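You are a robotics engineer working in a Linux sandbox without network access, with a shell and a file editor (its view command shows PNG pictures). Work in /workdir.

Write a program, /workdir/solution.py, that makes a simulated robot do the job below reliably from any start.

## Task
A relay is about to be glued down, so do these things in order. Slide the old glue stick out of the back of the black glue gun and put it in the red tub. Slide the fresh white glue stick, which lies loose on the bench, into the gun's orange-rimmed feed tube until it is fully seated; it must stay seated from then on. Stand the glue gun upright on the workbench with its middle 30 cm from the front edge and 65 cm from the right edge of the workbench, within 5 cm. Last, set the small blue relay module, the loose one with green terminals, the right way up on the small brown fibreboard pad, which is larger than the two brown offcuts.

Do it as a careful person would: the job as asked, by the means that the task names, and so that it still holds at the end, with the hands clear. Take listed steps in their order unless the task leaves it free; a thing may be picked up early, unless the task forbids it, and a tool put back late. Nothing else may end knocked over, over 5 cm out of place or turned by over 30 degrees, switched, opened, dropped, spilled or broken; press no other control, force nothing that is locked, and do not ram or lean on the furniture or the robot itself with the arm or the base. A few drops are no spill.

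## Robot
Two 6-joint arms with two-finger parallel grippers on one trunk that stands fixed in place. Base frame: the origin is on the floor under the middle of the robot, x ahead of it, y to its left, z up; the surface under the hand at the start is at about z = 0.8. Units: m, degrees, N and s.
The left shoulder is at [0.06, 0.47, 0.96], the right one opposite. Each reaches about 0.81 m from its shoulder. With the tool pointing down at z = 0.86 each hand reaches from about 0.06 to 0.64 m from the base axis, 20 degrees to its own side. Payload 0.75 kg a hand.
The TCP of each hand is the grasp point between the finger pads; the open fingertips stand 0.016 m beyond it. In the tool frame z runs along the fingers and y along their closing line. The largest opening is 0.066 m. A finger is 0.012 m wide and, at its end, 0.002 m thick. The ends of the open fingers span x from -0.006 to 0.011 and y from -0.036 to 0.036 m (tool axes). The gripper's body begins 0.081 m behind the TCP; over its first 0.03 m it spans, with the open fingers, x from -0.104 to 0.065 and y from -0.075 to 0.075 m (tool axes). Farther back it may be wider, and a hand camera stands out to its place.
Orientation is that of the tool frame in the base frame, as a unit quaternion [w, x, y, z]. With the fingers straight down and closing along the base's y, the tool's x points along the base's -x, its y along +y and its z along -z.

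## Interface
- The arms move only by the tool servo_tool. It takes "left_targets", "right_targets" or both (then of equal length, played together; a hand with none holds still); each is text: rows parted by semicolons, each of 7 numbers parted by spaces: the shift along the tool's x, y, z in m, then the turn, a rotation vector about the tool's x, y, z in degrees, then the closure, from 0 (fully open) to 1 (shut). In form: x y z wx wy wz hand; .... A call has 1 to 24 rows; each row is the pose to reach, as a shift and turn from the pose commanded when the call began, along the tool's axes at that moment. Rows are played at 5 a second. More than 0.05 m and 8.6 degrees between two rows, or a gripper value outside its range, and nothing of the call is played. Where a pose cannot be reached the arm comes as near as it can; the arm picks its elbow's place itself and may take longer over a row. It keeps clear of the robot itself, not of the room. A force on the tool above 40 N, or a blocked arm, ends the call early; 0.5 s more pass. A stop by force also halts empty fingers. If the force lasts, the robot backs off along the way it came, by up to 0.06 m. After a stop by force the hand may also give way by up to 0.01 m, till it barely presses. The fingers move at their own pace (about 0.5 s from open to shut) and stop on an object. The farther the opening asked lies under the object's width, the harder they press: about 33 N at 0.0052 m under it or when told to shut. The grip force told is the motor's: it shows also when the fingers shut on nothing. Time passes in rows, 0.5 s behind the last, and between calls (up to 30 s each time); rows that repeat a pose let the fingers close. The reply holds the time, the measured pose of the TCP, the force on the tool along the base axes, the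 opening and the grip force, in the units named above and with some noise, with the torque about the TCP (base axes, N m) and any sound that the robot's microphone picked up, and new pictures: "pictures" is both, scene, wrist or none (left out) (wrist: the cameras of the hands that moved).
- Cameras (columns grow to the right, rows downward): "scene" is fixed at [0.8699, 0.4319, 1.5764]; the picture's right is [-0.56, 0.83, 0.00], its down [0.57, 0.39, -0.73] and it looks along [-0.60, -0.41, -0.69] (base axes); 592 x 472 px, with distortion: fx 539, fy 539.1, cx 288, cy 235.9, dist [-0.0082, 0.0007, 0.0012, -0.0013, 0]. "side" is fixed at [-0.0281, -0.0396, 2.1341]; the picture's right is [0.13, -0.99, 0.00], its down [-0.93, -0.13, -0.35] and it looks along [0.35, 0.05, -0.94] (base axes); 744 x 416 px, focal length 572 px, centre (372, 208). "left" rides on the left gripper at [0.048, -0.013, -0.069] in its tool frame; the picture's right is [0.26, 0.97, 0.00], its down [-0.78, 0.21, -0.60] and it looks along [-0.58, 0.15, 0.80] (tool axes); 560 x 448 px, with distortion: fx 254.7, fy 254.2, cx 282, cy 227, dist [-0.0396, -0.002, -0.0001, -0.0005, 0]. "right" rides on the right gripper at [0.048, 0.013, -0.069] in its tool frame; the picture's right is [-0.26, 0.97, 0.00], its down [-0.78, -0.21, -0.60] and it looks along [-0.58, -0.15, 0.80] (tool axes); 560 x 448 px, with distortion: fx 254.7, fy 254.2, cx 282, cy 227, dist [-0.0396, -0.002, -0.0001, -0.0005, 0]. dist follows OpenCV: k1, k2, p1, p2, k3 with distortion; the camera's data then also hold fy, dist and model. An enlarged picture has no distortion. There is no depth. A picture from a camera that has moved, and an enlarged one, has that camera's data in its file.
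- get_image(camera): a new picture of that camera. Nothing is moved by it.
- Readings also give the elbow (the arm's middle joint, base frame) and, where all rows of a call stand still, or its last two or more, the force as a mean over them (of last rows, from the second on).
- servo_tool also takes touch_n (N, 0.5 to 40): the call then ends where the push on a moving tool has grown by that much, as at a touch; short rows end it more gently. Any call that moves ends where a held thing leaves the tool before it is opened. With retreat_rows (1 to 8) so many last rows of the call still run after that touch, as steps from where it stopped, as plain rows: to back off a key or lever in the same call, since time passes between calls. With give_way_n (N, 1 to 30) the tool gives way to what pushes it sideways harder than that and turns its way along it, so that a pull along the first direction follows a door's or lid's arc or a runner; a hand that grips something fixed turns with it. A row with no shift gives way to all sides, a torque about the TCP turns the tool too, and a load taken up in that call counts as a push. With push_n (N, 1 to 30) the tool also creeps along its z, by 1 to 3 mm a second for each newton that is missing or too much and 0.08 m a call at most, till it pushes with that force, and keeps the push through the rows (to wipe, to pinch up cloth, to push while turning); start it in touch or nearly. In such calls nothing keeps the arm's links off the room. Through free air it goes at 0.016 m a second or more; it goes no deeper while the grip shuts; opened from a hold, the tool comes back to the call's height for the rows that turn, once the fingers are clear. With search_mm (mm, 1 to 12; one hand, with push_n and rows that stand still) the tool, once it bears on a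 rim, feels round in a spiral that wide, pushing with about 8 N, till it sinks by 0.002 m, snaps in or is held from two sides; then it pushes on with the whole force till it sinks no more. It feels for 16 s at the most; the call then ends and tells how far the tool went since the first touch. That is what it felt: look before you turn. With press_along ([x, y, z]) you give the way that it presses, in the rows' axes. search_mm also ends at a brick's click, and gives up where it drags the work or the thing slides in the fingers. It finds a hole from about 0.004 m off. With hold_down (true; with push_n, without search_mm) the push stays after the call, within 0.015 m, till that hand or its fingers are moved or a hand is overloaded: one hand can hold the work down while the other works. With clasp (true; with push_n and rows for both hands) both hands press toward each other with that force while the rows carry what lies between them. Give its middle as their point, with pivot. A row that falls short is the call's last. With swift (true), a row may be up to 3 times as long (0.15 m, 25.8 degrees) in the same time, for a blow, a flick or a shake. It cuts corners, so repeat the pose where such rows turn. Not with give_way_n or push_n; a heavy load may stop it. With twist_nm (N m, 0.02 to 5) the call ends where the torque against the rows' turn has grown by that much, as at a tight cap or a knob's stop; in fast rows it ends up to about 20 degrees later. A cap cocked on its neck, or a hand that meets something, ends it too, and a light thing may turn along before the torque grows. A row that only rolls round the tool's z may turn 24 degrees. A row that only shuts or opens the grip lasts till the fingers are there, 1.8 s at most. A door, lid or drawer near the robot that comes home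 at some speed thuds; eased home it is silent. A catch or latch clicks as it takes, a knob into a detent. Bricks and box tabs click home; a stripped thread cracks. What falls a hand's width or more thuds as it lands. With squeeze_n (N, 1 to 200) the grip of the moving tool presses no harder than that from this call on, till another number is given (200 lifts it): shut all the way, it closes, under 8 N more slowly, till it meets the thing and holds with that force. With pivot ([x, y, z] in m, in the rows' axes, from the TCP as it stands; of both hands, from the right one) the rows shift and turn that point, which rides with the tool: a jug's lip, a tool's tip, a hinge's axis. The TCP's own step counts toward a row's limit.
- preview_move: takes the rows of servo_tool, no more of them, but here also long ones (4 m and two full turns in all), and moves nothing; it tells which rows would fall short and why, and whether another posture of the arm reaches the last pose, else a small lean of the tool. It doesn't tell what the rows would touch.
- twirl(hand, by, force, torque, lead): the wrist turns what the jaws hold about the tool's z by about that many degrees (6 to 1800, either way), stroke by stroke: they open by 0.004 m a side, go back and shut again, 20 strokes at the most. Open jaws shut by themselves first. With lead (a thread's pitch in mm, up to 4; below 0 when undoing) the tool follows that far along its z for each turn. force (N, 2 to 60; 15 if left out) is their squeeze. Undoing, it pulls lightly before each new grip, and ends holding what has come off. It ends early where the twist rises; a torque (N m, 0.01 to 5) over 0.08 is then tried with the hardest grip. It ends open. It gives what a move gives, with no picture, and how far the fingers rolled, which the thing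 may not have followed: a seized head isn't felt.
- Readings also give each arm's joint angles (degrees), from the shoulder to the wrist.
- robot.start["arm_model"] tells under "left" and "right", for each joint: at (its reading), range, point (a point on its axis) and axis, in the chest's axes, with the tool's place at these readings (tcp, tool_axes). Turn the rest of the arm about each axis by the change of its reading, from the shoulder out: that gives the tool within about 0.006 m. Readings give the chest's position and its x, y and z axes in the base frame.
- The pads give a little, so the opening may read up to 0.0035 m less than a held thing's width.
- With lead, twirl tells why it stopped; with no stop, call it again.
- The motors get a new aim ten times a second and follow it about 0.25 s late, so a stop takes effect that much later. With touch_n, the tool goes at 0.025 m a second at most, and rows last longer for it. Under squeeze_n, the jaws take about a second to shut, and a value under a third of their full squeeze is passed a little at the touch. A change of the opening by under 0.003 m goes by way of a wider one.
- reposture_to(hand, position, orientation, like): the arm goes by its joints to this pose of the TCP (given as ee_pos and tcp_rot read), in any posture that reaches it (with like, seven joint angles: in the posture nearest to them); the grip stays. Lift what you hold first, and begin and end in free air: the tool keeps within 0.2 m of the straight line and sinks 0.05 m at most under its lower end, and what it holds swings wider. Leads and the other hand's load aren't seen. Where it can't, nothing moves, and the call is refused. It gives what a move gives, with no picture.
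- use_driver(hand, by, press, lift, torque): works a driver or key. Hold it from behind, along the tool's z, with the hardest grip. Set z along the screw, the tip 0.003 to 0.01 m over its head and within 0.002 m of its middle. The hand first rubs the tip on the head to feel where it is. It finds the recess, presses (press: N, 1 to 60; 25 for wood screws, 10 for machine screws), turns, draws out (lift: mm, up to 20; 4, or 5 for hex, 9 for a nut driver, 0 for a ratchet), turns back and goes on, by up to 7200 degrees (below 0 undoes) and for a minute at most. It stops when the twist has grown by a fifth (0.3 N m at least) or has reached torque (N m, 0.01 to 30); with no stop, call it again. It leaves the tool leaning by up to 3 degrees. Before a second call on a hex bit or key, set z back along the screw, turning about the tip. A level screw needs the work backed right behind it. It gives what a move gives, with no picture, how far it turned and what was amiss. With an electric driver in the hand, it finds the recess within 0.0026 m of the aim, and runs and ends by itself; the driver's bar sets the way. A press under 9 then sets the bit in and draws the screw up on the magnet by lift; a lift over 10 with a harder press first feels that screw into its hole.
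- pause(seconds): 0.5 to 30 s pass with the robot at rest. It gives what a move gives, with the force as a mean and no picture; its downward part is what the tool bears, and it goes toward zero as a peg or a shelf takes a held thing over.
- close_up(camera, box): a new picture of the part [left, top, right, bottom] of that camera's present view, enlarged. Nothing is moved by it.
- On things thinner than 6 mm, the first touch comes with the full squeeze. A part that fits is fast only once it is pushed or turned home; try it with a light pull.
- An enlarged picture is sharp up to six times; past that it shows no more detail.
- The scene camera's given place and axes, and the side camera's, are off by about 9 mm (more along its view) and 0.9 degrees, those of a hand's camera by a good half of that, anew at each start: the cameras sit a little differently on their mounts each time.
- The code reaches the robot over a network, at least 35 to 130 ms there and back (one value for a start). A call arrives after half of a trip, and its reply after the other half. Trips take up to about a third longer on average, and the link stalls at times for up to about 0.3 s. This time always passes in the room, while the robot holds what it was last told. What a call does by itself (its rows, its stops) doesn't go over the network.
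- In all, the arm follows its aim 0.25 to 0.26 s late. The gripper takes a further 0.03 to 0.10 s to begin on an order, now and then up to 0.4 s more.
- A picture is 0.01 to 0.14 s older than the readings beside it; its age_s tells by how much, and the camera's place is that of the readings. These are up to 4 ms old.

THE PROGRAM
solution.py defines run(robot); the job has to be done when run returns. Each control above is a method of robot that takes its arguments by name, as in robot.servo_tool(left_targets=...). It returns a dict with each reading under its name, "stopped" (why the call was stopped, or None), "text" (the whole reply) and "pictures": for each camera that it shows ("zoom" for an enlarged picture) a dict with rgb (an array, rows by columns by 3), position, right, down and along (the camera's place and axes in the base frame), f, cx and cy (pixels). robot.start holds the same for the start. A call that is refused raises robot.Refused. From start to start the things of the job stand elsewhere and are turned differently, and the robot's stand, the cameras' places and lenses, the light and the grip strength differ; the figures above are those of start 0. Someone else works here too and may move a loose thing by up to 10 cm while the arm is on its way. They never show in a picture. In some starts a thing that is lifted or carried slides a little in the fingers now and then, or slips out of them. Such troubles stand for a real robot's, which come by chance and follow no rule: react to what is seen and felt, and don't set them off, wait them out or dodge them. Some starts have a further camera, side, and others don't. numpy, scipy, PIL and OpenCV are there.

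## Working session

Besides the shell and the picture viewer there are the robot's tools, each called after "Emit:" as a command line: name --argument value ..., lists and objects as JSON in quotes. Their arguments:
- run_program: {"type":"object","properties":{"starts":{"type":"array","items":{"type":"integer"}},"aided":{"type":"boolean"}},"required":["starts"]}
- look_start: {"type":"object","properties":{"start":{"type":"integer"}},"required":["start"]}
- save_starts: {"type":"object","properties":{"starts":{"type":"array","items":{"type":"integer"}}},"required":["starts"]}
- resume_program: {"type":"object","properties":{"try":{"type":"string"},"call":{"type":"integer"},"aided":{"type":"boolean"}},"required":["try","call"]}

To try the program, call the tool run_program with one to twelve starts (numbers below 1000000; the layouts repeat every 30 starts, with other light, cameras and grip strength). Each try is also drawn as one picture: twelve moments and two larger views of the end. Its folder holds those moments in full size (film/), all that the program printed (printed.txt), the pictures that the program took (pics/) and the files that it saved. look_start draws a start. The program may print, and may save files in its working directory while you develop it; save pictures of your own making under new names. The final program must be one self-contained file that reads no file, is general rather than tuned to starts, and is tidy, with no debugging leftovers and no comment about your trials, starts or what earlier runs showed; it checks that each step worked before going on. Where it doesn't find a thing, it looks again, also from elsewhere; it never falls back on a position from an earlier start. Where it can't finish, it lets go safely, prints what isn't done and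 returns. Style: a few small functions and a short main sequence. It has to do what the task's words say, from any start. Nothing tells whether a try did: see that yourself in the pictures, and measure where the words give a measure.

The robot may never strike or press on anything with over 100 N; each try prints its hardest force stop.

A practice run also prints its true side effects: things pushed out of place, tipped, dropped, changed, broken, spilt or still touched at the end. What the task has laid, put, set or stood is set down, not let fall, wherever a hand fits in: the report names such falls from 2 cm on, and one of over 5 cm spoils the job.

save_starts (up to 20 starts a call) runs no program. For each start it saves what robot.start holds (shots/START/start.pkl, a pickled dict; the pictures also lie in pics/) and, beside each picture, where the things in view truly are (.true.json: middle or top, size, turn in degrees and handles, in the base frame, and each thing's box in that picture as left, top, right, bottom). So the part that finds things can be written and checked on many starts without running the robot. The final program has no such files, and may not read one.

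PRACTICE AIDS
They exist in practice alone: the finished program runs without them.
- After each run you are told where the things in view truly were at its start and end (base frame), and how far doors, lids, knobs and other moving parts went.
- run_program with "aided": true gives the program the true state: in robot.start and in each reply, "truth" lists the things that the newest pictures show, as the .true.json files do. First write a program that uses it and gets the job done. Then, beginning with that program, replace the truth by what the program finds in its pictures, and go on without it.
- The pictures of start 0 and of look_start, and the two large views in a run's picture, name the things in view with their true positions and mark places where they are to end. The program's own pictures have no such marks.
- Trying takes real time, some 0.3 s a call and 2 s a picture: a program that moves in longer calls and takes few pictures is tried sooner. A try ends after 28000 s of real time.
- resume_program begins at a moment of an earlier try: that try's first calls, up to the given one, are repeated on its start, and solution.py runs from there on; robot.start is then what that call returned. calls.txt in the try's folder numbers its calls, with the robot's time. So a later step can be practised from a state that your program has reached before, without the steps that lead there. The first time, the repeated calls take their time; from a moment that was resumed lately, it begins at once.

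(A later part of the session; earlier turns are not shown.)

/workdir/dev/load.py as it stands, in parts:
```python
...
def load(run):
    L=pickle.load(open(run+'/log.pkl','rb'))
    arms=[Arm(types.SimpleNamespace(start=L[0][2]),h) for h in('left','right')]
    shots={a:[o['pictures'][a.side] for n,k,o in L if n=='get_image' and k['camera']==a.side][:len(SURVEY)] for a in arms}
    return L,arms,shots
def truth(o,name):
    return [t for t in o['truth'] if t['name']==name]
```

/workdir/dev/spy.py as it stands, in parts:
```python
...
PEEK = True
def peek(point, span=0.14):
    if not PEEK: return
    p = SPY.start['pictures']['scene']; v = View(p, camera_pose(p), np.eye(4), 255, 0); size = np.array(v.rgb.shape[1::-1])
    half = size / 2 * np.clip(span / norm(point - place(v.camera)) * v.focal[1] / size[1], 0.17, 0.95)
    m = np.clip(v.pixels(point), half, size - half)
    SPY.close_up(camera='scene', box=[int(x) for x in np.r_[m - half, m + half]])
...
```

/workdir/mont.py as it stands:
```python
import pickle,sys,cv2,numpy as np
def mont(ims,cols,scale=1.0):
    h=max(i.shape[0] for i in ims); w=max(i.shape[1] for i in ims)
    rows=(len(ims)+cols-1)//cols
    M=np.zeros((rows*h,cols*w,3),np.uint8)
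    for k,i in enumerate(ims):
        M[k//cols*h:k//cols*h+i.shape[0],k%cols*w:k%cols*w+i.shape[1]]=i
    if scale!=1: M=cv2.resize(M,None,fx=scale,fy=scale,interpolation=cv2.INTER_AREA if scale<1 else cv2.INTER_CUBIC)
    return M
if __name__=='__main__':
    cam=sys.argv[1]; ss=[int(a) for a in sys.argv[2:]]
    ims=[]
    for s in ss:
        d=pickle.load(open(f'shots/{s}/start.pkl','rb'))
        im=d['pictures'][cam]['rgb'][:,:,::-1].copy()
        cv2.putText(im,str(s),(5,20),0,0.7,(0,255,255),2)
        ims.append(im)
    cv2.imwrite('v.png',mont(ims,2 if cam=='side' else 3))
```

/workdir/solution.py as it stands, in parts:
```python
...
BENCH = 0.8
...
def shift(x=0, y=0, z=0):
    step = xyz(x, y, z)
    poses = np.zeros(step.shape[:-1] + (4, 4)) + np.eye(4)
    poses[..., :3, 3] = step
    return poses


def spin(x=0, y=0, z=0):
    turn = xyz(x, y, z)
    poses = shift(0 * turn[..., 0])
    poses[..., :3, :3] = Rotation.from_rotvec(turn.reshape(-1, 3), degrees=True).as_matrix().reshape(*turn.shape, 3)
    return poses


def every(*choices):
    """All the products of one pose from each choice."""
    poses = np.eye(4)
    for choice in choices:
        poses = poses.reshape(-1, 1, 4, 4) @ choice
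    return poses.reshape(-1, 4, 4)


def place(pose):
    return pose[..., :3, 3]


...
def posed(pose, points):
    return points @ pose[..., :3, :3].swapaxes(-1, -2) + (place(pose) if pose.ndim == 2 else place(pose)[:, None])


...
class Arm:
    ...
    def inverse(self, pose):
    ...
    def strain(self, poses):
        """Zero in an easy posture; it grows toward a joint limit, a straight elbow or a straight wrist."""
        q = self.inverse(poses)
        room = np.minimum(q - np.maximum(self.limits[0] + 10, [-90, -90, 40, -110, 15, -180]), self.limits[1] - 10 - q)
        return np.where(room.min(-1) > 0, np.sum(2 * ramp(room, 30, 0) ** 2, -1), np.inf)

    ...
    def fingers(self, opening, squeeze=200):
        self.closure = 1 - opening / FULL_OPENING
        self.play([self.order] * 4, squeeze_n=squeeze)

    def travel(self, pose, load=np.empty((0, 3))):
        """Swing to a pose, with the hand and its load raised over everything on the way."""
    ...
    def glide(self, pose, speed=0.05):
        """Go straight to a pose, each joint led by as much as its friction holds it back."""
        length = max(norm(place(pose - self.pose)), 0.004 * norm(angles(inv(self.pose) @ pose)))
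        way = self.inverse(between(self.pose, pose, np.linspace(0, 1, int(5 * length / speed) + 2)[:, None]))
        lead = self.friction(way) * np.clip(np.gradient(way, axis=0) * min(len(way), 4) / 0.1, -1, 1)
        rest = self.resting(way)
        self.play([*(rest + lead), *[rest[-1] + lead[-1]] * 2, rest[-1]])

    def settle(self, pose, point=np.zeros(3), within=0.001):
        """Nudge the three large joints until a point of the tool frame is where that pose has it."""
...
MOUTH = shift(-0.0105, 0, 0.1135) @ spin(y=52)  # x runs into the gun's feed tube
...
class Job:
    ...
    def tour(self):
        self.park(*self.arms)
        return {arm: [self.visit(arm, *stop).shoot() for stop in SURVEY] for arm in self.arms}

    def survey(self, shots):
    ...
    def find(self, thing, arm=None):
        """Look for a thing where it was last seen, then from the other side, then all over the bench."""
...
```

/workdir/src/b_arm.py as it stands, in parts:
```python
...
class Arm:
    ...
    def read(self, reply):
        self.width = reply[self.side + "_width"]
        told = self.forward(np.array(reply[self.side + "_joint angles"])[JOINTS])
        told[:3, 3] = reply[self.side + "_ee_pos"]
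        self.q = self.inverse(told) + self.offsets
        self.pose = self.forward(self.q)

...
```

```bash
cd /workdir && cat src/e_job.py dev/spy.py dev/load.py; cat mp.py; ls runs runs/011_start29 runs/011_start29/pics
```

```text
# ---------------------------------------------------------------- the job

# Hand places for looking over the bench: x, y (to the arm's own side), z, yaw (outward), lean.
SURVEY = [(0.27, 0.1, 1.1, -10, 0), (0.33, 0.12, 1.02, -100, 0), (0.47, 0.15, 1.04, -70, 20),
          (0.48, 0.06, 1.03, -25, 35), (0.35, 0.2, 0.99, 25, 25), (0.43, 0.22, 1.1, 5, 3), (0.27, 0.46, 1.12, 0, 0)]
TILES = list(itertools.product((0.3, 0.48, 0.66), np.arange(-0.45, 0.5, 0.18)))
MIDDLE = np.array([0.42, 0.0, BENCH])
CORD = xyz(np.arange(-0.18, -0.07, 0.01), 0, 0.005)
SURE = 0.3


def bareness(views, points):
    """The share of the views in which these points show the bench's own white."""
    seen = np.array([view.sees(points) for view in views])
    return np.sum(seen * [view.sample(points, white) for view in views], 0) / (seen.sum(0) + 0.1)


def bench_corner(views):
    """The pose of the bench's front right corner, from the steepest rises to the bench's white."""
    def rise(frame, along, across):
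        steps = ndimage.gaussian_filter1d(bareness(views, sheet(frame, along, across)).mean(0), 1.5, order=1)
        return steps.max(), frame @ shift(along[steps.argmax()])

    ahead, beside = np.arange(0.05, 0.45, 0.004), np.arange(-0.5, 0.5, 0.02)
    front = max((rise(shift(z=BENCH) @ spin(z=yaw), ahead, beside) for yaw in range(-15, 16)), key=lambda fit: fit[0])[1]
    return rise(front @ spin(z=90), np.arange(-0.95, -0.45, 0.004), np.arange(-0.35, -0.01, 0.01))[1] @ spin(z=-90)


class Job:
    def __init__(self, robot):
        self.arms = [Arm(robot, side) for side in ("left", "right")]
        self.gun, self.relay, self.tub, self.pad = make_gun(), make_relay(), make_tub(), make_pad()
        self.old, self.fresh = make_stick("old stick"), make_stick("fresh stick")
        self.things = [self.gun, self.fresh, self.relay, self.tub, self.pad]

    def other(self, arm):
        return self.arms[arm is self.arms[0]]

    def visit(self, arm, x, y, z, yaw, lean):
        pose = shift(x, arm.sign * y, z) @ spin(z=arm.sign * yaw) @ spin(y=180 - lean)
        if norm(place(arm.pose - pose)) > 0.05:
            arm.travel(pose)
        return arm

    def park(self, *arms):
        for arm in arms:
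            self.visit(arm, *SURVEY[-1]).anchor()

    def tour(self):
        self.park(*self.arms)
        return {arm: [self.visit(arm, *stop).shoot() for stop in SURVEY] for arm in self.arms}

    def survey(self, shots):
        print(calibrate(self.arms, shots))
        views = [arm.view(picture) for arm in self.arms for picture in shots[arm]]
        for thing in self.things:
            score, thing.pose = thing.spot(views, TILES, 0.1)
            note("survey", thing, score)
        corner = bench_corner(views)
        self.goal = posed(corner, xyz(0.3, 0.65, 0))
        top = sheet(corner, np.arange(0.02, 0.6, 0.01), np.arange(0.02, 1.2, 0.01))
        taken = top[ndimage.binary_opening(bareness(views, top) < 0.3, np.ones((2, 2)))]
        for thing in self.things:
            taken = taken[cKDTree(posed(thing.pose, thing.points)[:, :2]).query(taken[:, :2])[0] > 0.025 + thing.height / 3]
        self.clutter = np.vstack([taken + (0, 0, height) for height in (0, 0.02, 0.04)])
        self.open_places = top[2::2, 4::2].reshape(-1, 3)

    def gap(self, points, *ignored):
        """How near each set of points comes to anything on the bench but the ignored things."""
        rest = [posed(thing.pose, thing.points) for thing in self.things if thing not in ignored]
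        return cKDTree(np.vstack([self.clutter, *rest])).query(points, distance_upper_bound=0.12)[0].min(-1).clip(0, 0.12)

    def effort(self, arm, hands, opening, *ignored):
        """The strain of hand poses, with a charge for coming near anything."""
        cost = arm.strain(hands) + arm.strain(shift(z=0.05) @ hands)
        points = posed(hands[np.isfinite(cost)], hand_points(opening))
        room = np.minimum(self.gap(points, *ignored), points[:, 20:, 2].min(1) - BENCH)
        cost[np.isfinite(cost)] += np.where(room > 0.008, 3 * ramp(room, 0.025, 0.008), np.inf)
        return cost

    def vantages(self, arm, axis, slants, distance):
        """Hand poses that look at a pose from all round its x axis and slantwise along it."""
        sight = shift(*place(arm.mount)) @ spin(y=-14) @ shift(z=distance)
        return every(axis, spin(x=ROUND), spin(y=180 - np.array(slants)), spin(z=ROUND[::2]), inv(sight))

    def look(self, arm, point):
        self.park(self.other(arm))
        hands = self.vantages(arm, shift(*point) @ spin(y=90), (35, 45, 55, 65, 80), 0.3)
        cost = arm.strain(hands) + 4 * hands[:, 2, 2] + norm(arm.inverse(hands) - arm.q, axis=1) / 200
        cost[posed(hands, hand_points(FULL_OPENING))[..., 2].min(1) < OVERHEAD - 0.01] = np.inf
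        arm.travel(hands[cost.argmin()])
        return arm.view(arm.shoot())

    def nearer(self, thing):
        return min(self.arms, key=lambda arm: norm(arm.shoulder - place(thing.pose)))

    def find(self, thing, arm=None):
        """Look for a thing where it was last seen, then from the other side, then all over the bench."""
        arm, middle = arm or self.nearer(thing), posed(thing.pose, xyz(0, 0, thing.height / 2))
        for eye in (arm, self.other(arm), None):
            if eye:
                thing.views = [self.look(eye, middle)]
                score, pose = thing.spot(thing.views, [middle], 0.13)
            else:
                score, pose = thing.spot([a.view(p) for a, shots in self.tour().items() for p in shots], TILES, 0.1)
            if score > SURE:
                thing.pose = pose
                note("find", thing, score)
                return
            print("not found", thing.name, score)
        raise Trouble(f"the {thing.name} is not in sight")

    def plan(self, thing, starts, goals, costs=0.0, *ignored):
        """The easiest way to bring a thing to one of these poses: cost, arm, start, grasp and goal."""
        ways, grip = [], thing.grip
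        for arm in self.arms:
            first = self.effort(arm, starts[:, None] @ grip.poses, grip.opening, thing) + grip.costs
            for k in np.argsort(first.min(0))[:30]:
                if np.isfinite(first[:, k].min()):
                    second = self.effort(arm, goals @ grip.poses[k], grip.opening, thing, *ignored) + costs
                    for share in np.linspace(0.1, 0.9, 7) if grip.heavy else []:
                        second += 0.3 * arm.strain(shift(z=0.03) @ between(starts[0] @ grip.poses[k], goals @ grip.poses[k], share))
                    ways.append((first[:, k].min() + second.min(), arm, starts[first[:, k].argmin()],
                                 grip.poses[k], goals[second.argmin()]))
        return min(ways, key=lambda way: way[0], default=(np.inf,) * 5)

    def work_places(self):
        """Poses for the gun, away from its final place, where both hands can get at it, with their costs."""
        places = self.open_places[(norm(self.open_places - MIDDLE, axis=1) < 0.16) & (norm(self.open_places - self.goal, axis=1) > 0.075)]
        poses = every(shift(*places.T), spin(z=(135, 150, 165, 180)))
        points = posed(poses, np.vstack([self.gun.points[::8] * (1, 1, 0), CORD]))
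        room = self.gap(points, self.gun, self.fresh)
        stick = cKDTree(posed(self.fresh.pose, self.fresh.points)).query(points)[0].min(1)
        costs = (norm(place(poses) - MIDDLE, axis=1) / 0.08) ** 2 + 5 * ramp(room, 0.04, 0.015) + 2 * ramp(stick, 0.08, 0.05)
        best = np.argsort(np.where(room > 0.015, costs, np.inf))[:100]
        return poses[best], costs[best]

    def free_places(self, thing):
        """Poses for a thing on bare bench, clear of the gun's cord and near both hands, with their costs."""
        places = self.open_places[norm(self.open_places - MIDDLE, axis=1) < 0.3]
        poses = every(shift(*places.T), spin(z=ROUND[::2]))
        points = posed(poses, thing.points[::5])
        room = np.minimum(self.gap(points, thing), cKDTree(posed(self.gun.pose, CORD)).query(points)[0].min(1) - 0.03)
        costs = (norm(place(poses) - MIDDLE + (0.1, 0, 0), axis=1) / 0.12) ** 2 + 5 * ramp(room, 0.06, 0.01)
        best = np.argsort(np.where(room > 0.015, costs, np.inf))[:100]
        return poses[best], costs[best]

    def tub_places(self):
        turns = spin(z=[way + skew for way in (0, 180) for skew in (-32, 32)])
        return every(self.tub.pose @ shift(z=0.019), turns, spin(y=13), spin(x=ROUND), shift(0.003, 0, -STICK_RADIUS))

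    def seats(self, depth, rolls=ROUND):
        return every(self.gun.pose @ MOUTH @ shift(depth), spin(x=rolls), inv(TIP))

    def watch_places(self, arm):
        """Two poses from which this arm sees the feed tube's mouth from different sides, past the other hand."""
        mouth, worker = self.gun.pose @ MOUTH, self.other(arm)
        hands = np.concatenate([self.vantages(arm, mouth, (20, 30, 40), distance) for distance in (0.22, 0.28)])
        cost = self.effort(arm, hands, FULL_OPENING)
        hands, cost = hands[np.isfinite(cost)], cost[np.isfinite(cost)]
        eyes, other = place(hands @ arm.mount), cKDTree(posed(worker.pose, hand_points(worker.width)))
        rays = place(mouth) + (eyes - place(mouth))[:, None] * np.linspace(0.25, 1, 12)[:, None]
        cost += 10 * ramp(other.query(rays)[0].min(1), 0.045, 0.02)
        cost += 10 * ramp(other.query(posed(hands, hand_points(FULL_OPENING)))[0].min(1), 0.08, 0.03)
        cost += 10 * ramp(posed(hands, hand_points(FULL_OPENING))[..., 2].min(1), OVERHEAD, OVERHEAD - 0.1)
        sides = unit(posed(inv(mouth), eyes)[:, 1:])
        pairs = cost + cost[:, None] + 8 * (sides @ sides.T) ** 4
        self.watch_cost = pairs.min()
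        return hands[list(np.unravel_index(pairs.argmin(), pairs.shape))]

    def recheck(self, arm, thing):
        """Take a close look at a thing from where the hand is; gives the small correction to its pose."""
        before = thing.pose
        view = arm.view(arm.shoot())
        score, pose = thing.spot([view], [place(before)], 0.13)
        if thing is self.gun and norm(place(pose - before)) < 0.015:
            print("single", place(pose - before) * 1000, angles(inv(before) @ pose)[2])
            score, pose = thing.spot([view, *thing.views], [place(before)], 0.01)
        print("recheck", thing.name, round(score, 2), place(pose - before) * 1000)
        if score > SURE:
            thing.pose = pose
            thing.pose = min(thing.turns(), key=lambda turn: norm(turn - before))
            note("recheck", thing, score)
        if score < SURE or norm(posed(thing.pose, thing.points) - posed(before, thing.points), axis=1).max() > 0.015:
            raise Trouble(f"the {thing.name} is no longer where it was")
        return thing.pose @ inv(before)

    def holds(self, arm, thing):
        if abs(arm.width - thing.grip.width) > 0.6 * thing.grip.width:
            raise Trouble(f"the {thing.name} is not in the fingers")

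    def seize(self, thing, way, base=None, press=0.0):
        cost, arm, start, grasp, _ = way
        if not np.isfinite(cost):
            raise Trouble(f"the {thing.name} is out of reach")
        self.park(self.other(arm))
        arm.travel(start @ grasp @ shift(z=-0.08))
        start = self.recheck(arm, base or thing) @ start
        arm.fingers(thing.grip.opening)
        arm.glide(start @ grasp @ shift(z=-0.02))
        arm.settle(start @ grasp @ shift(z=-0.02))
        arm.glide(shift(z=-press) @ start @ grasp, 0.025)
        if not press:
            arm.settle(start @ grasp)
        print("at grasp", place(inv(start @ grasp) @ arm.pose) * 1000, angles(inv(start @ grasp) @ arm.pose))
        peek(place(arm.pose))
        arm.fingers(0)
        print("closed", arm.width, place(inv(start @ grasp) @ arm.pose) * 1000)
        self.holds(arm, thing)
        return arm, inv(arm.pose) @ start

    def release(self, arm, thing):
        arm.laden = False
        arm.play(np.linspace(arm.order, arm.resting(arm.q), 4))
        arm.fingers(thing.grip.width + 0.008)
        arm.fingers(thing.grip.opening)
        arm.glide(arm.pose @ shift(z=-0.06))
        arm.fingers(FULL_OPENING)

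    def carry_gun(self, way):
        arm, held = self.seize(self.gun, way)
        arm.laden, end = True, way[4] @ inv(held)
        for pose, speed in [(shift(z=0.03) @ arm.pose, 0.03), (shift(z=0.03) @ end, 0.07), (shift(z=0.008) @ end, 0.03), (shift(z=-0.003) @ end, 0.015)]:
            arm.glide(pose, speed)
            print("carry", arm.width, place(arm.pose - pose) * 1000, arm.q - arm.inverse(pose))
            self.gun.pose = arm.pose @ held
            peek(place(arm.pose), 0.3)
            note("carry", self.gun, 0)
            self.holds(arm, self.gun)
        self.release(arm, self.gun)
        self.gun.pose = way[4]

    def move(self, thing, way, base=None):
        arm, held = self.seize(thing, way, press=0.0 if thing is self.relay else 0.005)
        arm.glide(shift(z=0.05) @ arm.pose)
        self.put(arm, thing, held, way[4], base)

    def put(self, arm, thing, held, goal, base):
        self.holds(arm, thing)
        arm.travel(shift(z=0.1) @ goal @ inv(held), posed(held, thing.points))
        self.holds(arm, thing)
        if base:
            goal = self.recheck(arm, base) @ goal
        end = goal @ inv(held)
        arm.glide(shift(z=0.04) @ end)
        arm.settle(shift(z=0.04) @ end, within=0.002)
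        arm.glide(shift(z=-0.001) @ end, 0.03)
        peek(place(arm.pose))
        self.release(arm, thing)
        thing.pose = goal

    def pull_old(self):
        self.find(self.gun, self.arms[1])
        way = self.plan(self.old, self.seats(SEAT_DEPTH), self.tub_places(), 0, self.tub)
        way = (*way[:3], way[3] @ shift(z=0.004), way[4])
        arm, held = self.seize(self.old, way, self.gun)
        for step in (0.035, 0.04):
            arm.glide(arm.pose @ held @ shift(-step) @ inv(held), 0.025)
            peek(place(arm.pose), 0.25)
            note("pull", self.gun, 0)
        self.put(arm, self.old, held, way[4], self.tub)

    def feed(self):
        self.find(self.gun)
        self.find(self.fresh)
        rolls = ROUND[abs(abs(ROUND) - 80) < 45]
        way = self.plan(self.fresh, self.fresh.turns(), self.seats(0, rolls), 0, self.gun)
        arm, held = self.seize(self.fresh, way, press=0.005)
        arm.glide(shift(z=0.05) @ arm.pose)
        self.holds(arm, self.fresh)
        mouth, tip, watcher = way[4] @ TIP, held @ TIP, self.other(arm)
        arm.travel(mouth @ shift(-0.025) @ inv(tip), posed(held, self.fresh.points))
        places = self.watch_places(watcher)
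        for gap in (0.018, 0.008, 0.005):
            self.holds(arm, self.fresh)
            arm.glide(mouth @ shift(-gap) @ inv(tip), 0.02)
            arm.settle(mouth @ shift(-gap) @ inv(tip), place(tip), 0.0004)
            views, places = [], places[::-1]
            for pose in places:
                watcher.travel(pose)
                views.append(watcher.zoom(place(mouth @ shift(-0.025)), 0.1))
            arm.play([arm.order])
            DUMP.append((views, mouth, arm.pose @ tip))
            m2 = sighted(views, mouth, ring_gauge)
            t2 = inv(arm.pose) @ sighted(views, arm.pose @ tip, tip_gauge)
            print("mouth fix", place(inv(mouth) @ m2) * 1000, "tip fix", place(inv(tip) @ t2) * 1000, angles(inv(tip) @ t2))
            mouth, tip = m2, t2
            print("   tip in mouth", place(inv(mouth) @ arm.pose @ tip) * 1000, angles(inv(mouth) @ arm.pose @ tip))
        for depth in (-0.003, -0.001, 0.001, 0.003):
            arm.settle(mouth @ shift(depth) @ inv(tip), place(tip), 0.0004)
            print("   step", depth, place(inv(mouth) @ arm.pose @ tip) * 1000)
        watcher.zoom(place(mouth), 0.06)
        for depth in (0.02, 0.04, 0.06):
            arm.glide(mouth @ shift(depth) @ inv(tip), 0.015)
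            print("   slide", depth, place(inv(mouth) @ arm.pose @ tip) * 1000)
            watcher.zoom(place(mouth @ shift(-0.025)), 0.1)
            note("slide", self.gun, 0)
        self.release(arm, self.fresh)
        watcher.zoom(place(mouth @ shift(-0.025)), 0.1)
        self.fresh.pose = self.seats(SEAT_DEPTH)[0]


def run(robot):
    job = Job(robot)
    job.survey(job.tour())
    job.find(job.gun)
    job.carry_gun(job.plan(job.gun, job.gun.turns(), *job.work_places(), job.fresh))
    job.pull_old()
    job.feed()
    job.find(job.gun, job.arms[0])
    job.things.remove(job.fresh)
    job.carry_gun(job.plan(job.gun, job.gun.turns(), every(shift(*job.goal), spin(z=(135, 150, 165, 180)))))
    job.find(job.relay)
    job.move(job.relay, job.plan(job.relay, job.relay.turns(), every(job.pad.pose @ shift(z=0.006), spin(z=ROUND)), 0, job.pad), job.pad)
    job.park(*job.arms)

import pickle as _pk, traceback as _tb
DUMP = []; LOG = []
class Spy:
    def __init__(s, robot):
        s._r = robot; s.log = [('start', {}, robot.start)]; s.start = robot.start; s.Refused = robot.Refused
    def __getattr__(s, name):
        def f(**k):
            o = getattr(s._r, name)(**k); s.log.append((name, k, o)); return o
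        return f
    def save(s):
        _pk.dump(LOG, open('settle.pkl', 'wb'))
        _pk.dump(s.log, open('log.pkl', 'wb'))
        _pk.dump([([dict(v.__dict__, layers={}, rgb=np.float16(v.rgb)) for v in d[0]], *d[1:]) for d in DUMP], open('dump.pkl', 'wb'))
np.set_printoptions(suppress=True, linewidth=200, precision=1)
_NAMES = {'glue gun': 'glue gun', 'fresh stick': 'hot glue stick', 'old stick': 'hot glue stick', 'relay': 'relay module', 'tub': 'spent cell tub', 'pad': 'fibreboard mounting pad'}
def note(what, thing, score):
    T = [t for t in SPY.log[-1][2].get('truth', []) if t['name'] == _NAMES[thing.name]]
    out = f'[{len(SPY.log) - 1}] {what} {thing.name} {score:.2f} at {place(thing.pose) * 1000} {bearing(thing.pose[:, 0]):.1f}'
    if T:
        t = min(T, key=lambda t: norm(t['centre'] - place(thing.pose)))
        out += f" err {(posed(thing.pose, xyz(0, 0, min(thing.height / 2, 0.06))) - t['centre']) * 1000} {(bearing(thing.pose[:, 0]) - t['yaw'] + 45) % 90 - 45:.1f} tilt {t['tilt']}"
    print(out)
PEEK = True
def peek(point, span=0.14):
    if not PEEK: return
    p = SPY.start['pictures']['scene']; v = View(p, camera_pose(p), np.eye(4), 255, 0); size = np.array(v.rgb.shape[1::-1])
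    half = size / 2 * np.clip(span / norm(point - place(v.camera)) * v.focal[1] / size[1], 0.17, 0.95)
    m = np.clip(v.pixels(point), half, size - half)
    SPY.close_up(camera='scene', box=[int(x) for x in np.r_[m - half, m + half]])
_run = run
def run(robot):
    global SPY
    SPY = Spy(robot)
    try: _run(SPY)
    except Exception: print(_tb.format_exc()[-600:])
    finally: SPY.save()
import pickle,types,glob,sys,os,time
os.environ['OMP_NUM_THREADS']='1'
for f in sorted(glob.glob('src/*.py')): exec(compile(open(f).read(),f,'exec'))
np.set_printoptions(suppress=True,linewidth=200,precision=2)
sys.path.insert(0,'.')
from mont import mont
def load(run):
    L=pickle.load(open(run+'/log.pkl','rb'))
    arms=[Arm(types.SimpleNamespace(start=L[0][2]),h) for h in('left','right')]
    shots={a:[o['pictures'][a.side] for n,k,o in L if n=='get_image' and k['camera']==a.side][:len(SURVEY)] for a in arms}
    return L,arms,shots
def truth(o,name):
    return [t for t in o['truth'] if t['name']==name]
import sys,cv2,glob,os
from mont import mont
# mp.py run cols scale patterns...
run=glob.glob(f'runs/{int(sys.argv[1]):03d}_*')[0]; cols=int(sys.argv[2]); sc=float(sys.argv[3])
fs=[]
for p in sys.argv[4:]: fs+=sorted(glob.glob(f'{run}/{p}.png' if '/' in p else f'{run}/pics/{p}.png'))
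ims=[]
for f in fs:
    im=cv2.imread(f); cv2.putText(im,os.path.basename(f)[:-4],(5,20),0,0.7,(0,255,255),2); ims.append(im)
cv2.imwrite('v.png',mont(ims,cols,sc)); print(len(ims))
runs:
003_start0
004_start0
005_start27
006_start0
006_start27
006_start9
007_start7
007_start9
008_start29
009_start29
010_start29
010_start3
010_start7
011_start29

runs/011_start29:
calls.txt
dump.pkl
film
film.png
log.pkl
pics
printed.txt
settle.pkl
solution.py

runs/011_start29/pics:
000_left.json
000_left.png
000_right.json
000_right.png
000_scene.json
000_scene.png
000_side.json
000_side.png
007_left.json
007_left.png
010_left.json
010_left.png
012_left.json
012_left.png
014_left.json
014_left.png
017_left.json
017_left.png
019_left.json
019_left.png
021_left.json
021_left.png
024_right.json
024_right.png
026_right.json
026_right.png
029_right.json
029_right.png
031_right.json
031_right.png
034_right.json
034_right.png
036_right.json
036_right.png
038_right.json
038_right.png
042_left.json
042_left.png
046_left.json
046_left.png
061_zoom.json
061_zoom.png
065_zoom.json
065_zoom.png
068_zoom.json
068_zoom.png
070_zoom.json
070_zoom.png
073_zoom.json
073_zoom.png
084_right.json
084_right.png
089_right.json
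089_right.png
101_zoom.json
101_zoom.png
104_zoom.json
104_zoom.png
107_zoom.json
107_zoom.png
111_right.json
111_right.png
```

```bash
cd /workdir && cat runs/011_start29/printed.txt; python mp.py 11 3 0.8 '06*_zoom' '07*_zoom' '046_left'
```

```text
552
[32] survey glue gun 0.53 at [627.5 102.5 800. ] 113.0 err [ 8.5  1.5 -0.9] 0.0 tilt 0
[32] survey fresh stick 0.27 at [422.6 -95.4 800. ] 82.6 err [ 9.6  0.6 -0.5] -0.4 tilt 0
[32] survey relay 0.57 at [262.5  37.3 800. ] 12.6 err [7.5 1.3 0.5] 1.6 tilt 0
[32] survey tub 0.66 at [ 287.5 -197.5  800. ] 105.5 err [9.5 0.5 0. ] 0.5 tilt 0
[32] survey pad 0.71 at [290.  129.2 800. ] 82.4 err [8.  0.2 0. ] -0.6 tilt 0
[35] find glue gun 0.68 at [626.5 103.5 800. ] 113.0 err [ 7.5  2.5 -0.9] 0.0 tilt 0
single [-0.5  0.5  0. ] 1.329530628440939
recheck glue gun 0.68 [ 1. -1.  0.]
[38] recheck glue gun 0.68 at [627.5 102.5 800. ] 114.3 err [ 8.5  1.5 -0.9] 1.3 tilt 0
at grasp [-0.2 -0.3 -0.3] [0.1 0.1 0. ]
closed 0.0384 [-0.5 -0.4 -0.5]
carry 0.0304 [ 2.9 -2.  21.3] [ 0.  -1.3 -0.7  0.1  0.  -0.2]
[53] carry glue gun 0.00 at [633.2  98.9 851.6] 114.2 err [11.3 -5.  32.6] 2.2 tilt 5
carry 0.0299 [ 1.3 -0.7  9.9] [-0.1 -1.  -0.1 -0.2 -0.1 -0.3]
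[55] carry glue gun 0.00 at [420.2  60.1 840. ] 179.7 err [10.6 -1.1 33.1] 3.7 tilt 8
carry 0.0299 [ 3.5 -2.6 25.8] [ 0.1 -2.3 -0.4 -1.4  0.4 -0.6]
[57] carry glue gun 0.00 at [424.8  57.5 834.1] 179.2 err [14.6 -0.3 34.2] 3.2 tilt 7
carry 0.0303 [ 4.6 -5.8 36.3] [ 0.3 -3.1 -0.7 -1.8  0.3 -0.6]
[59] carry glue gun 0.00 at [427.2  52.8 833.8] 178.9 err [15.1 -1.1 33.8] 2.9 tilt 6
[68] find glue gun 0.72 at [415.5  52.  800. ] 177.5 err [7.5 2.  1.1] 1.5 tilt 1
single [ 1. -4.  0.] -1.9942959426613853
recheck glue gun 0.68 [ 1. -1.  0.]
[72] recheck glue gun 0.68 at [416.5  51.  800. ] 175.5 err [8.5 1.  1.1] -0.5 tilt 1
at grasp [ 0.   0.4 -0.3] [-0.1  0.1  0.2]
closed 0.006 [ 0.4  0.4 -0.4]
[85] pull glue gun 0.00 at [416.5  51.  800. ] 175.5 err [9.5 1.  1.1] 2.5 tilt 1
[87] pull glue gun 0.00 at [416.5  51.  800. ] 175.5 err [9.5 2.  1.1] 2.5 tilt 1
recheck tub 0.0 [ -6. -26.   0.]
 recent call last):
  File "solution.py", line 877, in run
    try: _run(SPY)
         ~~~~^^^^^
  File "solution.py", line 835, in run
    job.pull_old()
    ~~~~~~~~~~~~^^
  File "solution.py", line 788, in pull_old
    self.put(arm, self.old, held, way[4], self.tub)
    ~~~~~~~~^^^^^^^^^^^^^^^^^^^^^^^^^^^^^^^^^^^^^^^
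  File "solution.py", line 770, in put
    goal = self.recheck(arm, base) @ goal
           ~~~~~~~~~~~~^^^^^^^^^^^
  File "solution.py", line 712, in recheck
    raise Trouble(f"the {thing.name} is no longer where it was")
<run_path>.Trouble: the tub is no longer where it was

6
```

View /workdir/v.png

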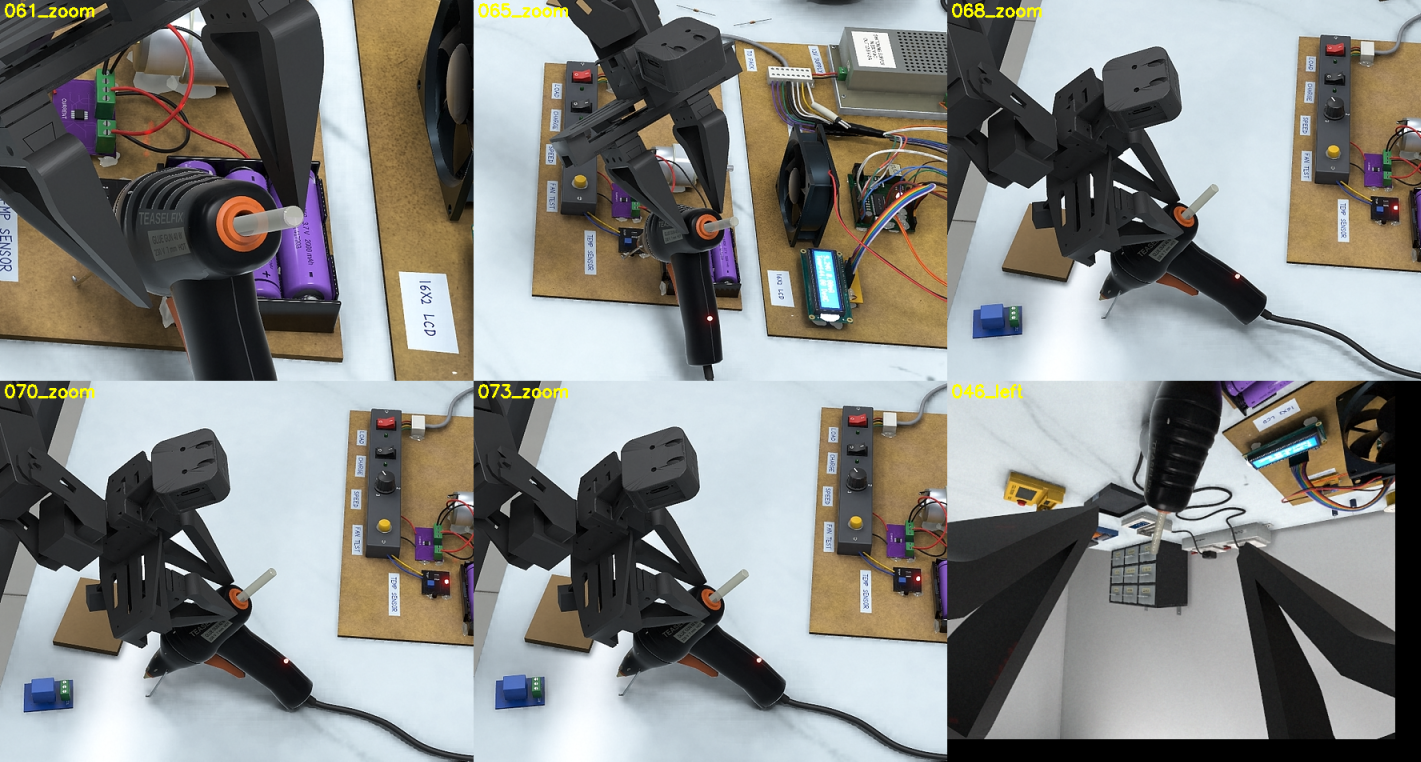

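```bash
cd /workdir && cat > dev/t_gun.py <<'E'
exec(open('dev/load.py').read())
for run in sys.argv[1:]:
  for r in glob.glob(f'runs/{int(run):03d}_*'):
    try: L=pickle.load(open(r+'/log.pkl','rb'))
    except Exception as e: print(r,e); continue
    print(r)
    for i,(n,k,o) in enumerate(L):
        for h in('left','right'):
            w=o.get(h+'_width')
            if w and 0.025<w<0.046 and o[h+'_finger_force']>5 and 'truth' in o:
                t=truth(o,'glue gun')
                if not t: continue
                t=t[0]
                R=Rotation.from_quat(o[h+'_tcp_rot'],scalar_first=True).as_matrix()
                d=np.array(t['centre'])-o[h+'_ee_pos']
                print(i,h,w,o[h+'_finger_force'],np.array(o[h+'_wrist_force']),'z',t['centre'][2],'tilt',t['tilt'],'in tool',(R.T@d*1000).round(),'toolz',R[:,2])
E
python dev/t_gun.py 5 6 7 8 9 10 11 | cut -c1-170 | awk '/^runs/{c=0} {if(c++<9)print}'
```

```text
runs/005_start27Traceback (most recent call last):
  File "/workdir/dev/t_gun.py", line 7, in <module>
    for i,(n,k,o) in enumerate(L):
          ^^^^^^^
ValueError: too many values to unpack (expected 3)
```

```bash
cd /workdir && python dev/t_gun.py 7 8 9 10 11 | cut -c1-170 | awk '/^runs/{c=0} {if(c++<12)print}'; python - <<'E'
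import json
print([t for t in json.load(open('/workdir/shots/0/pics/000_scene.true.json')) if 'gun' in str(t)][:2] if isinstance(json.load(open('/workdir/shots/0/pics/000_scene.true.json')),list) else list(json.load(open('/workdir/shots/0/pics/000_scene.true.json')).keys()))
E
```

```text
runs/007_start9
runs/007_start7
runs/008_start29
runs/009_start29
55 left 0.0366 20.7 [-10.7   4.1   3.1] z 0.86 tilt 0 in tool [18.  4. 14.] toolz [ 0.28 -0.75 -0.6 ]
56 left 0.036 19.6 [11.4 -3.6 -2.9] z 0.901 tilt 3 in tool [18.  5. 14.] toolz [ 0.3  -0.75 -0.59]
58 left 0.036 19.9 [ 17.5 -11.5  -6.4] z 0.909 tilt 4 in tool [14.  2. 15.] toolz [ 0.64 -0.52 -0.57]
runs/010_start7
runs/010_start3
runs/010_start29
runs/011_start29
51 left 0.0384 21.0 [ 8.2 -5.4  0.1] z 0.86 tilt 1 in tool [11. -2. 23.] toolz [ 0.47 -0.47 -0.75]
52 left 0.0304 21.1 [-4.7  2.9 -4.8] z 0.878 tilt 5 in tool [38. -7. 43.] toolz [ 0.49 -0.48 -0.73]
54 left 0.0299 20.8 [-5.3 10.5 -4.8] z 0.866 tilt 8 in tool [ 49. -13.  48.] toolz [ 0.67  0.27 -0.69]
56 left 0.0299 20.7 [-1.1 -1.9  8.4] z 0.859 tilt 7 in tool [ 53. -13.  45.] toolz [ 0.69  0.26 -0.68]
58 left 0.0303 20.4 [ 0.  -5.  15.3] z 0.859 tilt 6 in tool [ 53. -11.  44.] toolz [ 0.7   0.24 -0.67]
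60 left 0.0303 21.0 [-1.5  3.6 -2.7] z 0.859 tilt 6 in tool [ 53. -11.  44.] toolz [ 0.7   0.24 -0.67]
['time_s', 'things']
```

```bash
cd /workdir && cat > mk.sh <<'E'
# mk.sh [peek|nopeek] [experiment]
cat src/*.py $2 dev/spy.py > solution.py
[ "$1" = nopeek ] && sed -i 's/^PEEK = True/PEEK = False/' solution.py
python -m py_compile solution.py
E
cat > dev/x_gun.py <<'E'
def true_pose(name):
    t = [t for t in SPY.log[-1][2]['truth'] if t['name'] == name][0]
    return t
def run(robot):
    job = Job(robot)
    job.survey(job.tour())
    arm = job.arms[0]
    job.find(job.gun, arm)
    for station, roll, lean, depth in [(0.04, 0, 0, 0.006), (0.05, 0, 0, 0.006), (0.06, 0, 0, 0.006), (0.033, 0, 0, 0.006), (0.033, 0, 0, 0.0), (0.045, 15, 10, 0.006)]:
        t = true_pose('glue gun')
        if station == 0.04: off = place(job.gun.pose) - t['centre']
        job.gun.pose = shift(*(off + t['centre'])[:2], BENCH) @ spin(z=t['yaw'] % 180)
        hands = every(job.gun.pose @ MOUTH @ shift(station), spin(x=(roll, -roll)), spin(y=180 - lean), spin(z=(0, 180)), shift(-0.0025, 0, depth))
        s = arm.strain(hands); hand = hands[s.argmin()]
        print('GRIP', station, roll, lean, depth, s)
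        if not np.isfinite(s.min()): continue
        if station == 0.04: arm.travel(hand @ shift(z=-0.08))
        arm.glide(hand @ shift(z=-0.05)); arm.glide(hand); arm.settle(hand)
        arm.fingers(0)
        def say(w, pose):
            t = true_pose('glue gun'); o = SPY.log[-1][2]
            print(' ', w, arm.width, o['left_finger_force'], 'in tool', posed(inv(arm.pose), np.array(t['centre'])) * 1000, 'z', t['centre'][2], 'tilt', t['tilt'], 'arm', place(arm.pose - pose) * 1000, arm.q - arm.inverse(pose))
        say('closed', hand)
        arm.glide(shift(z=0.035) @ hand, 0.03); say('up', shift(z=0.035) @ hand)
        peek(place(arm.pose), 0.2)
        arm.glide(hand, 0.03); say('down', hand)
        arm.fingers(0.05); arm.fingers(0.066)
        arm.glide(hand @ shift(z=-0.05))
E
sh mk.sh peek dev/x_gun.py
```

```text
(no output)
```

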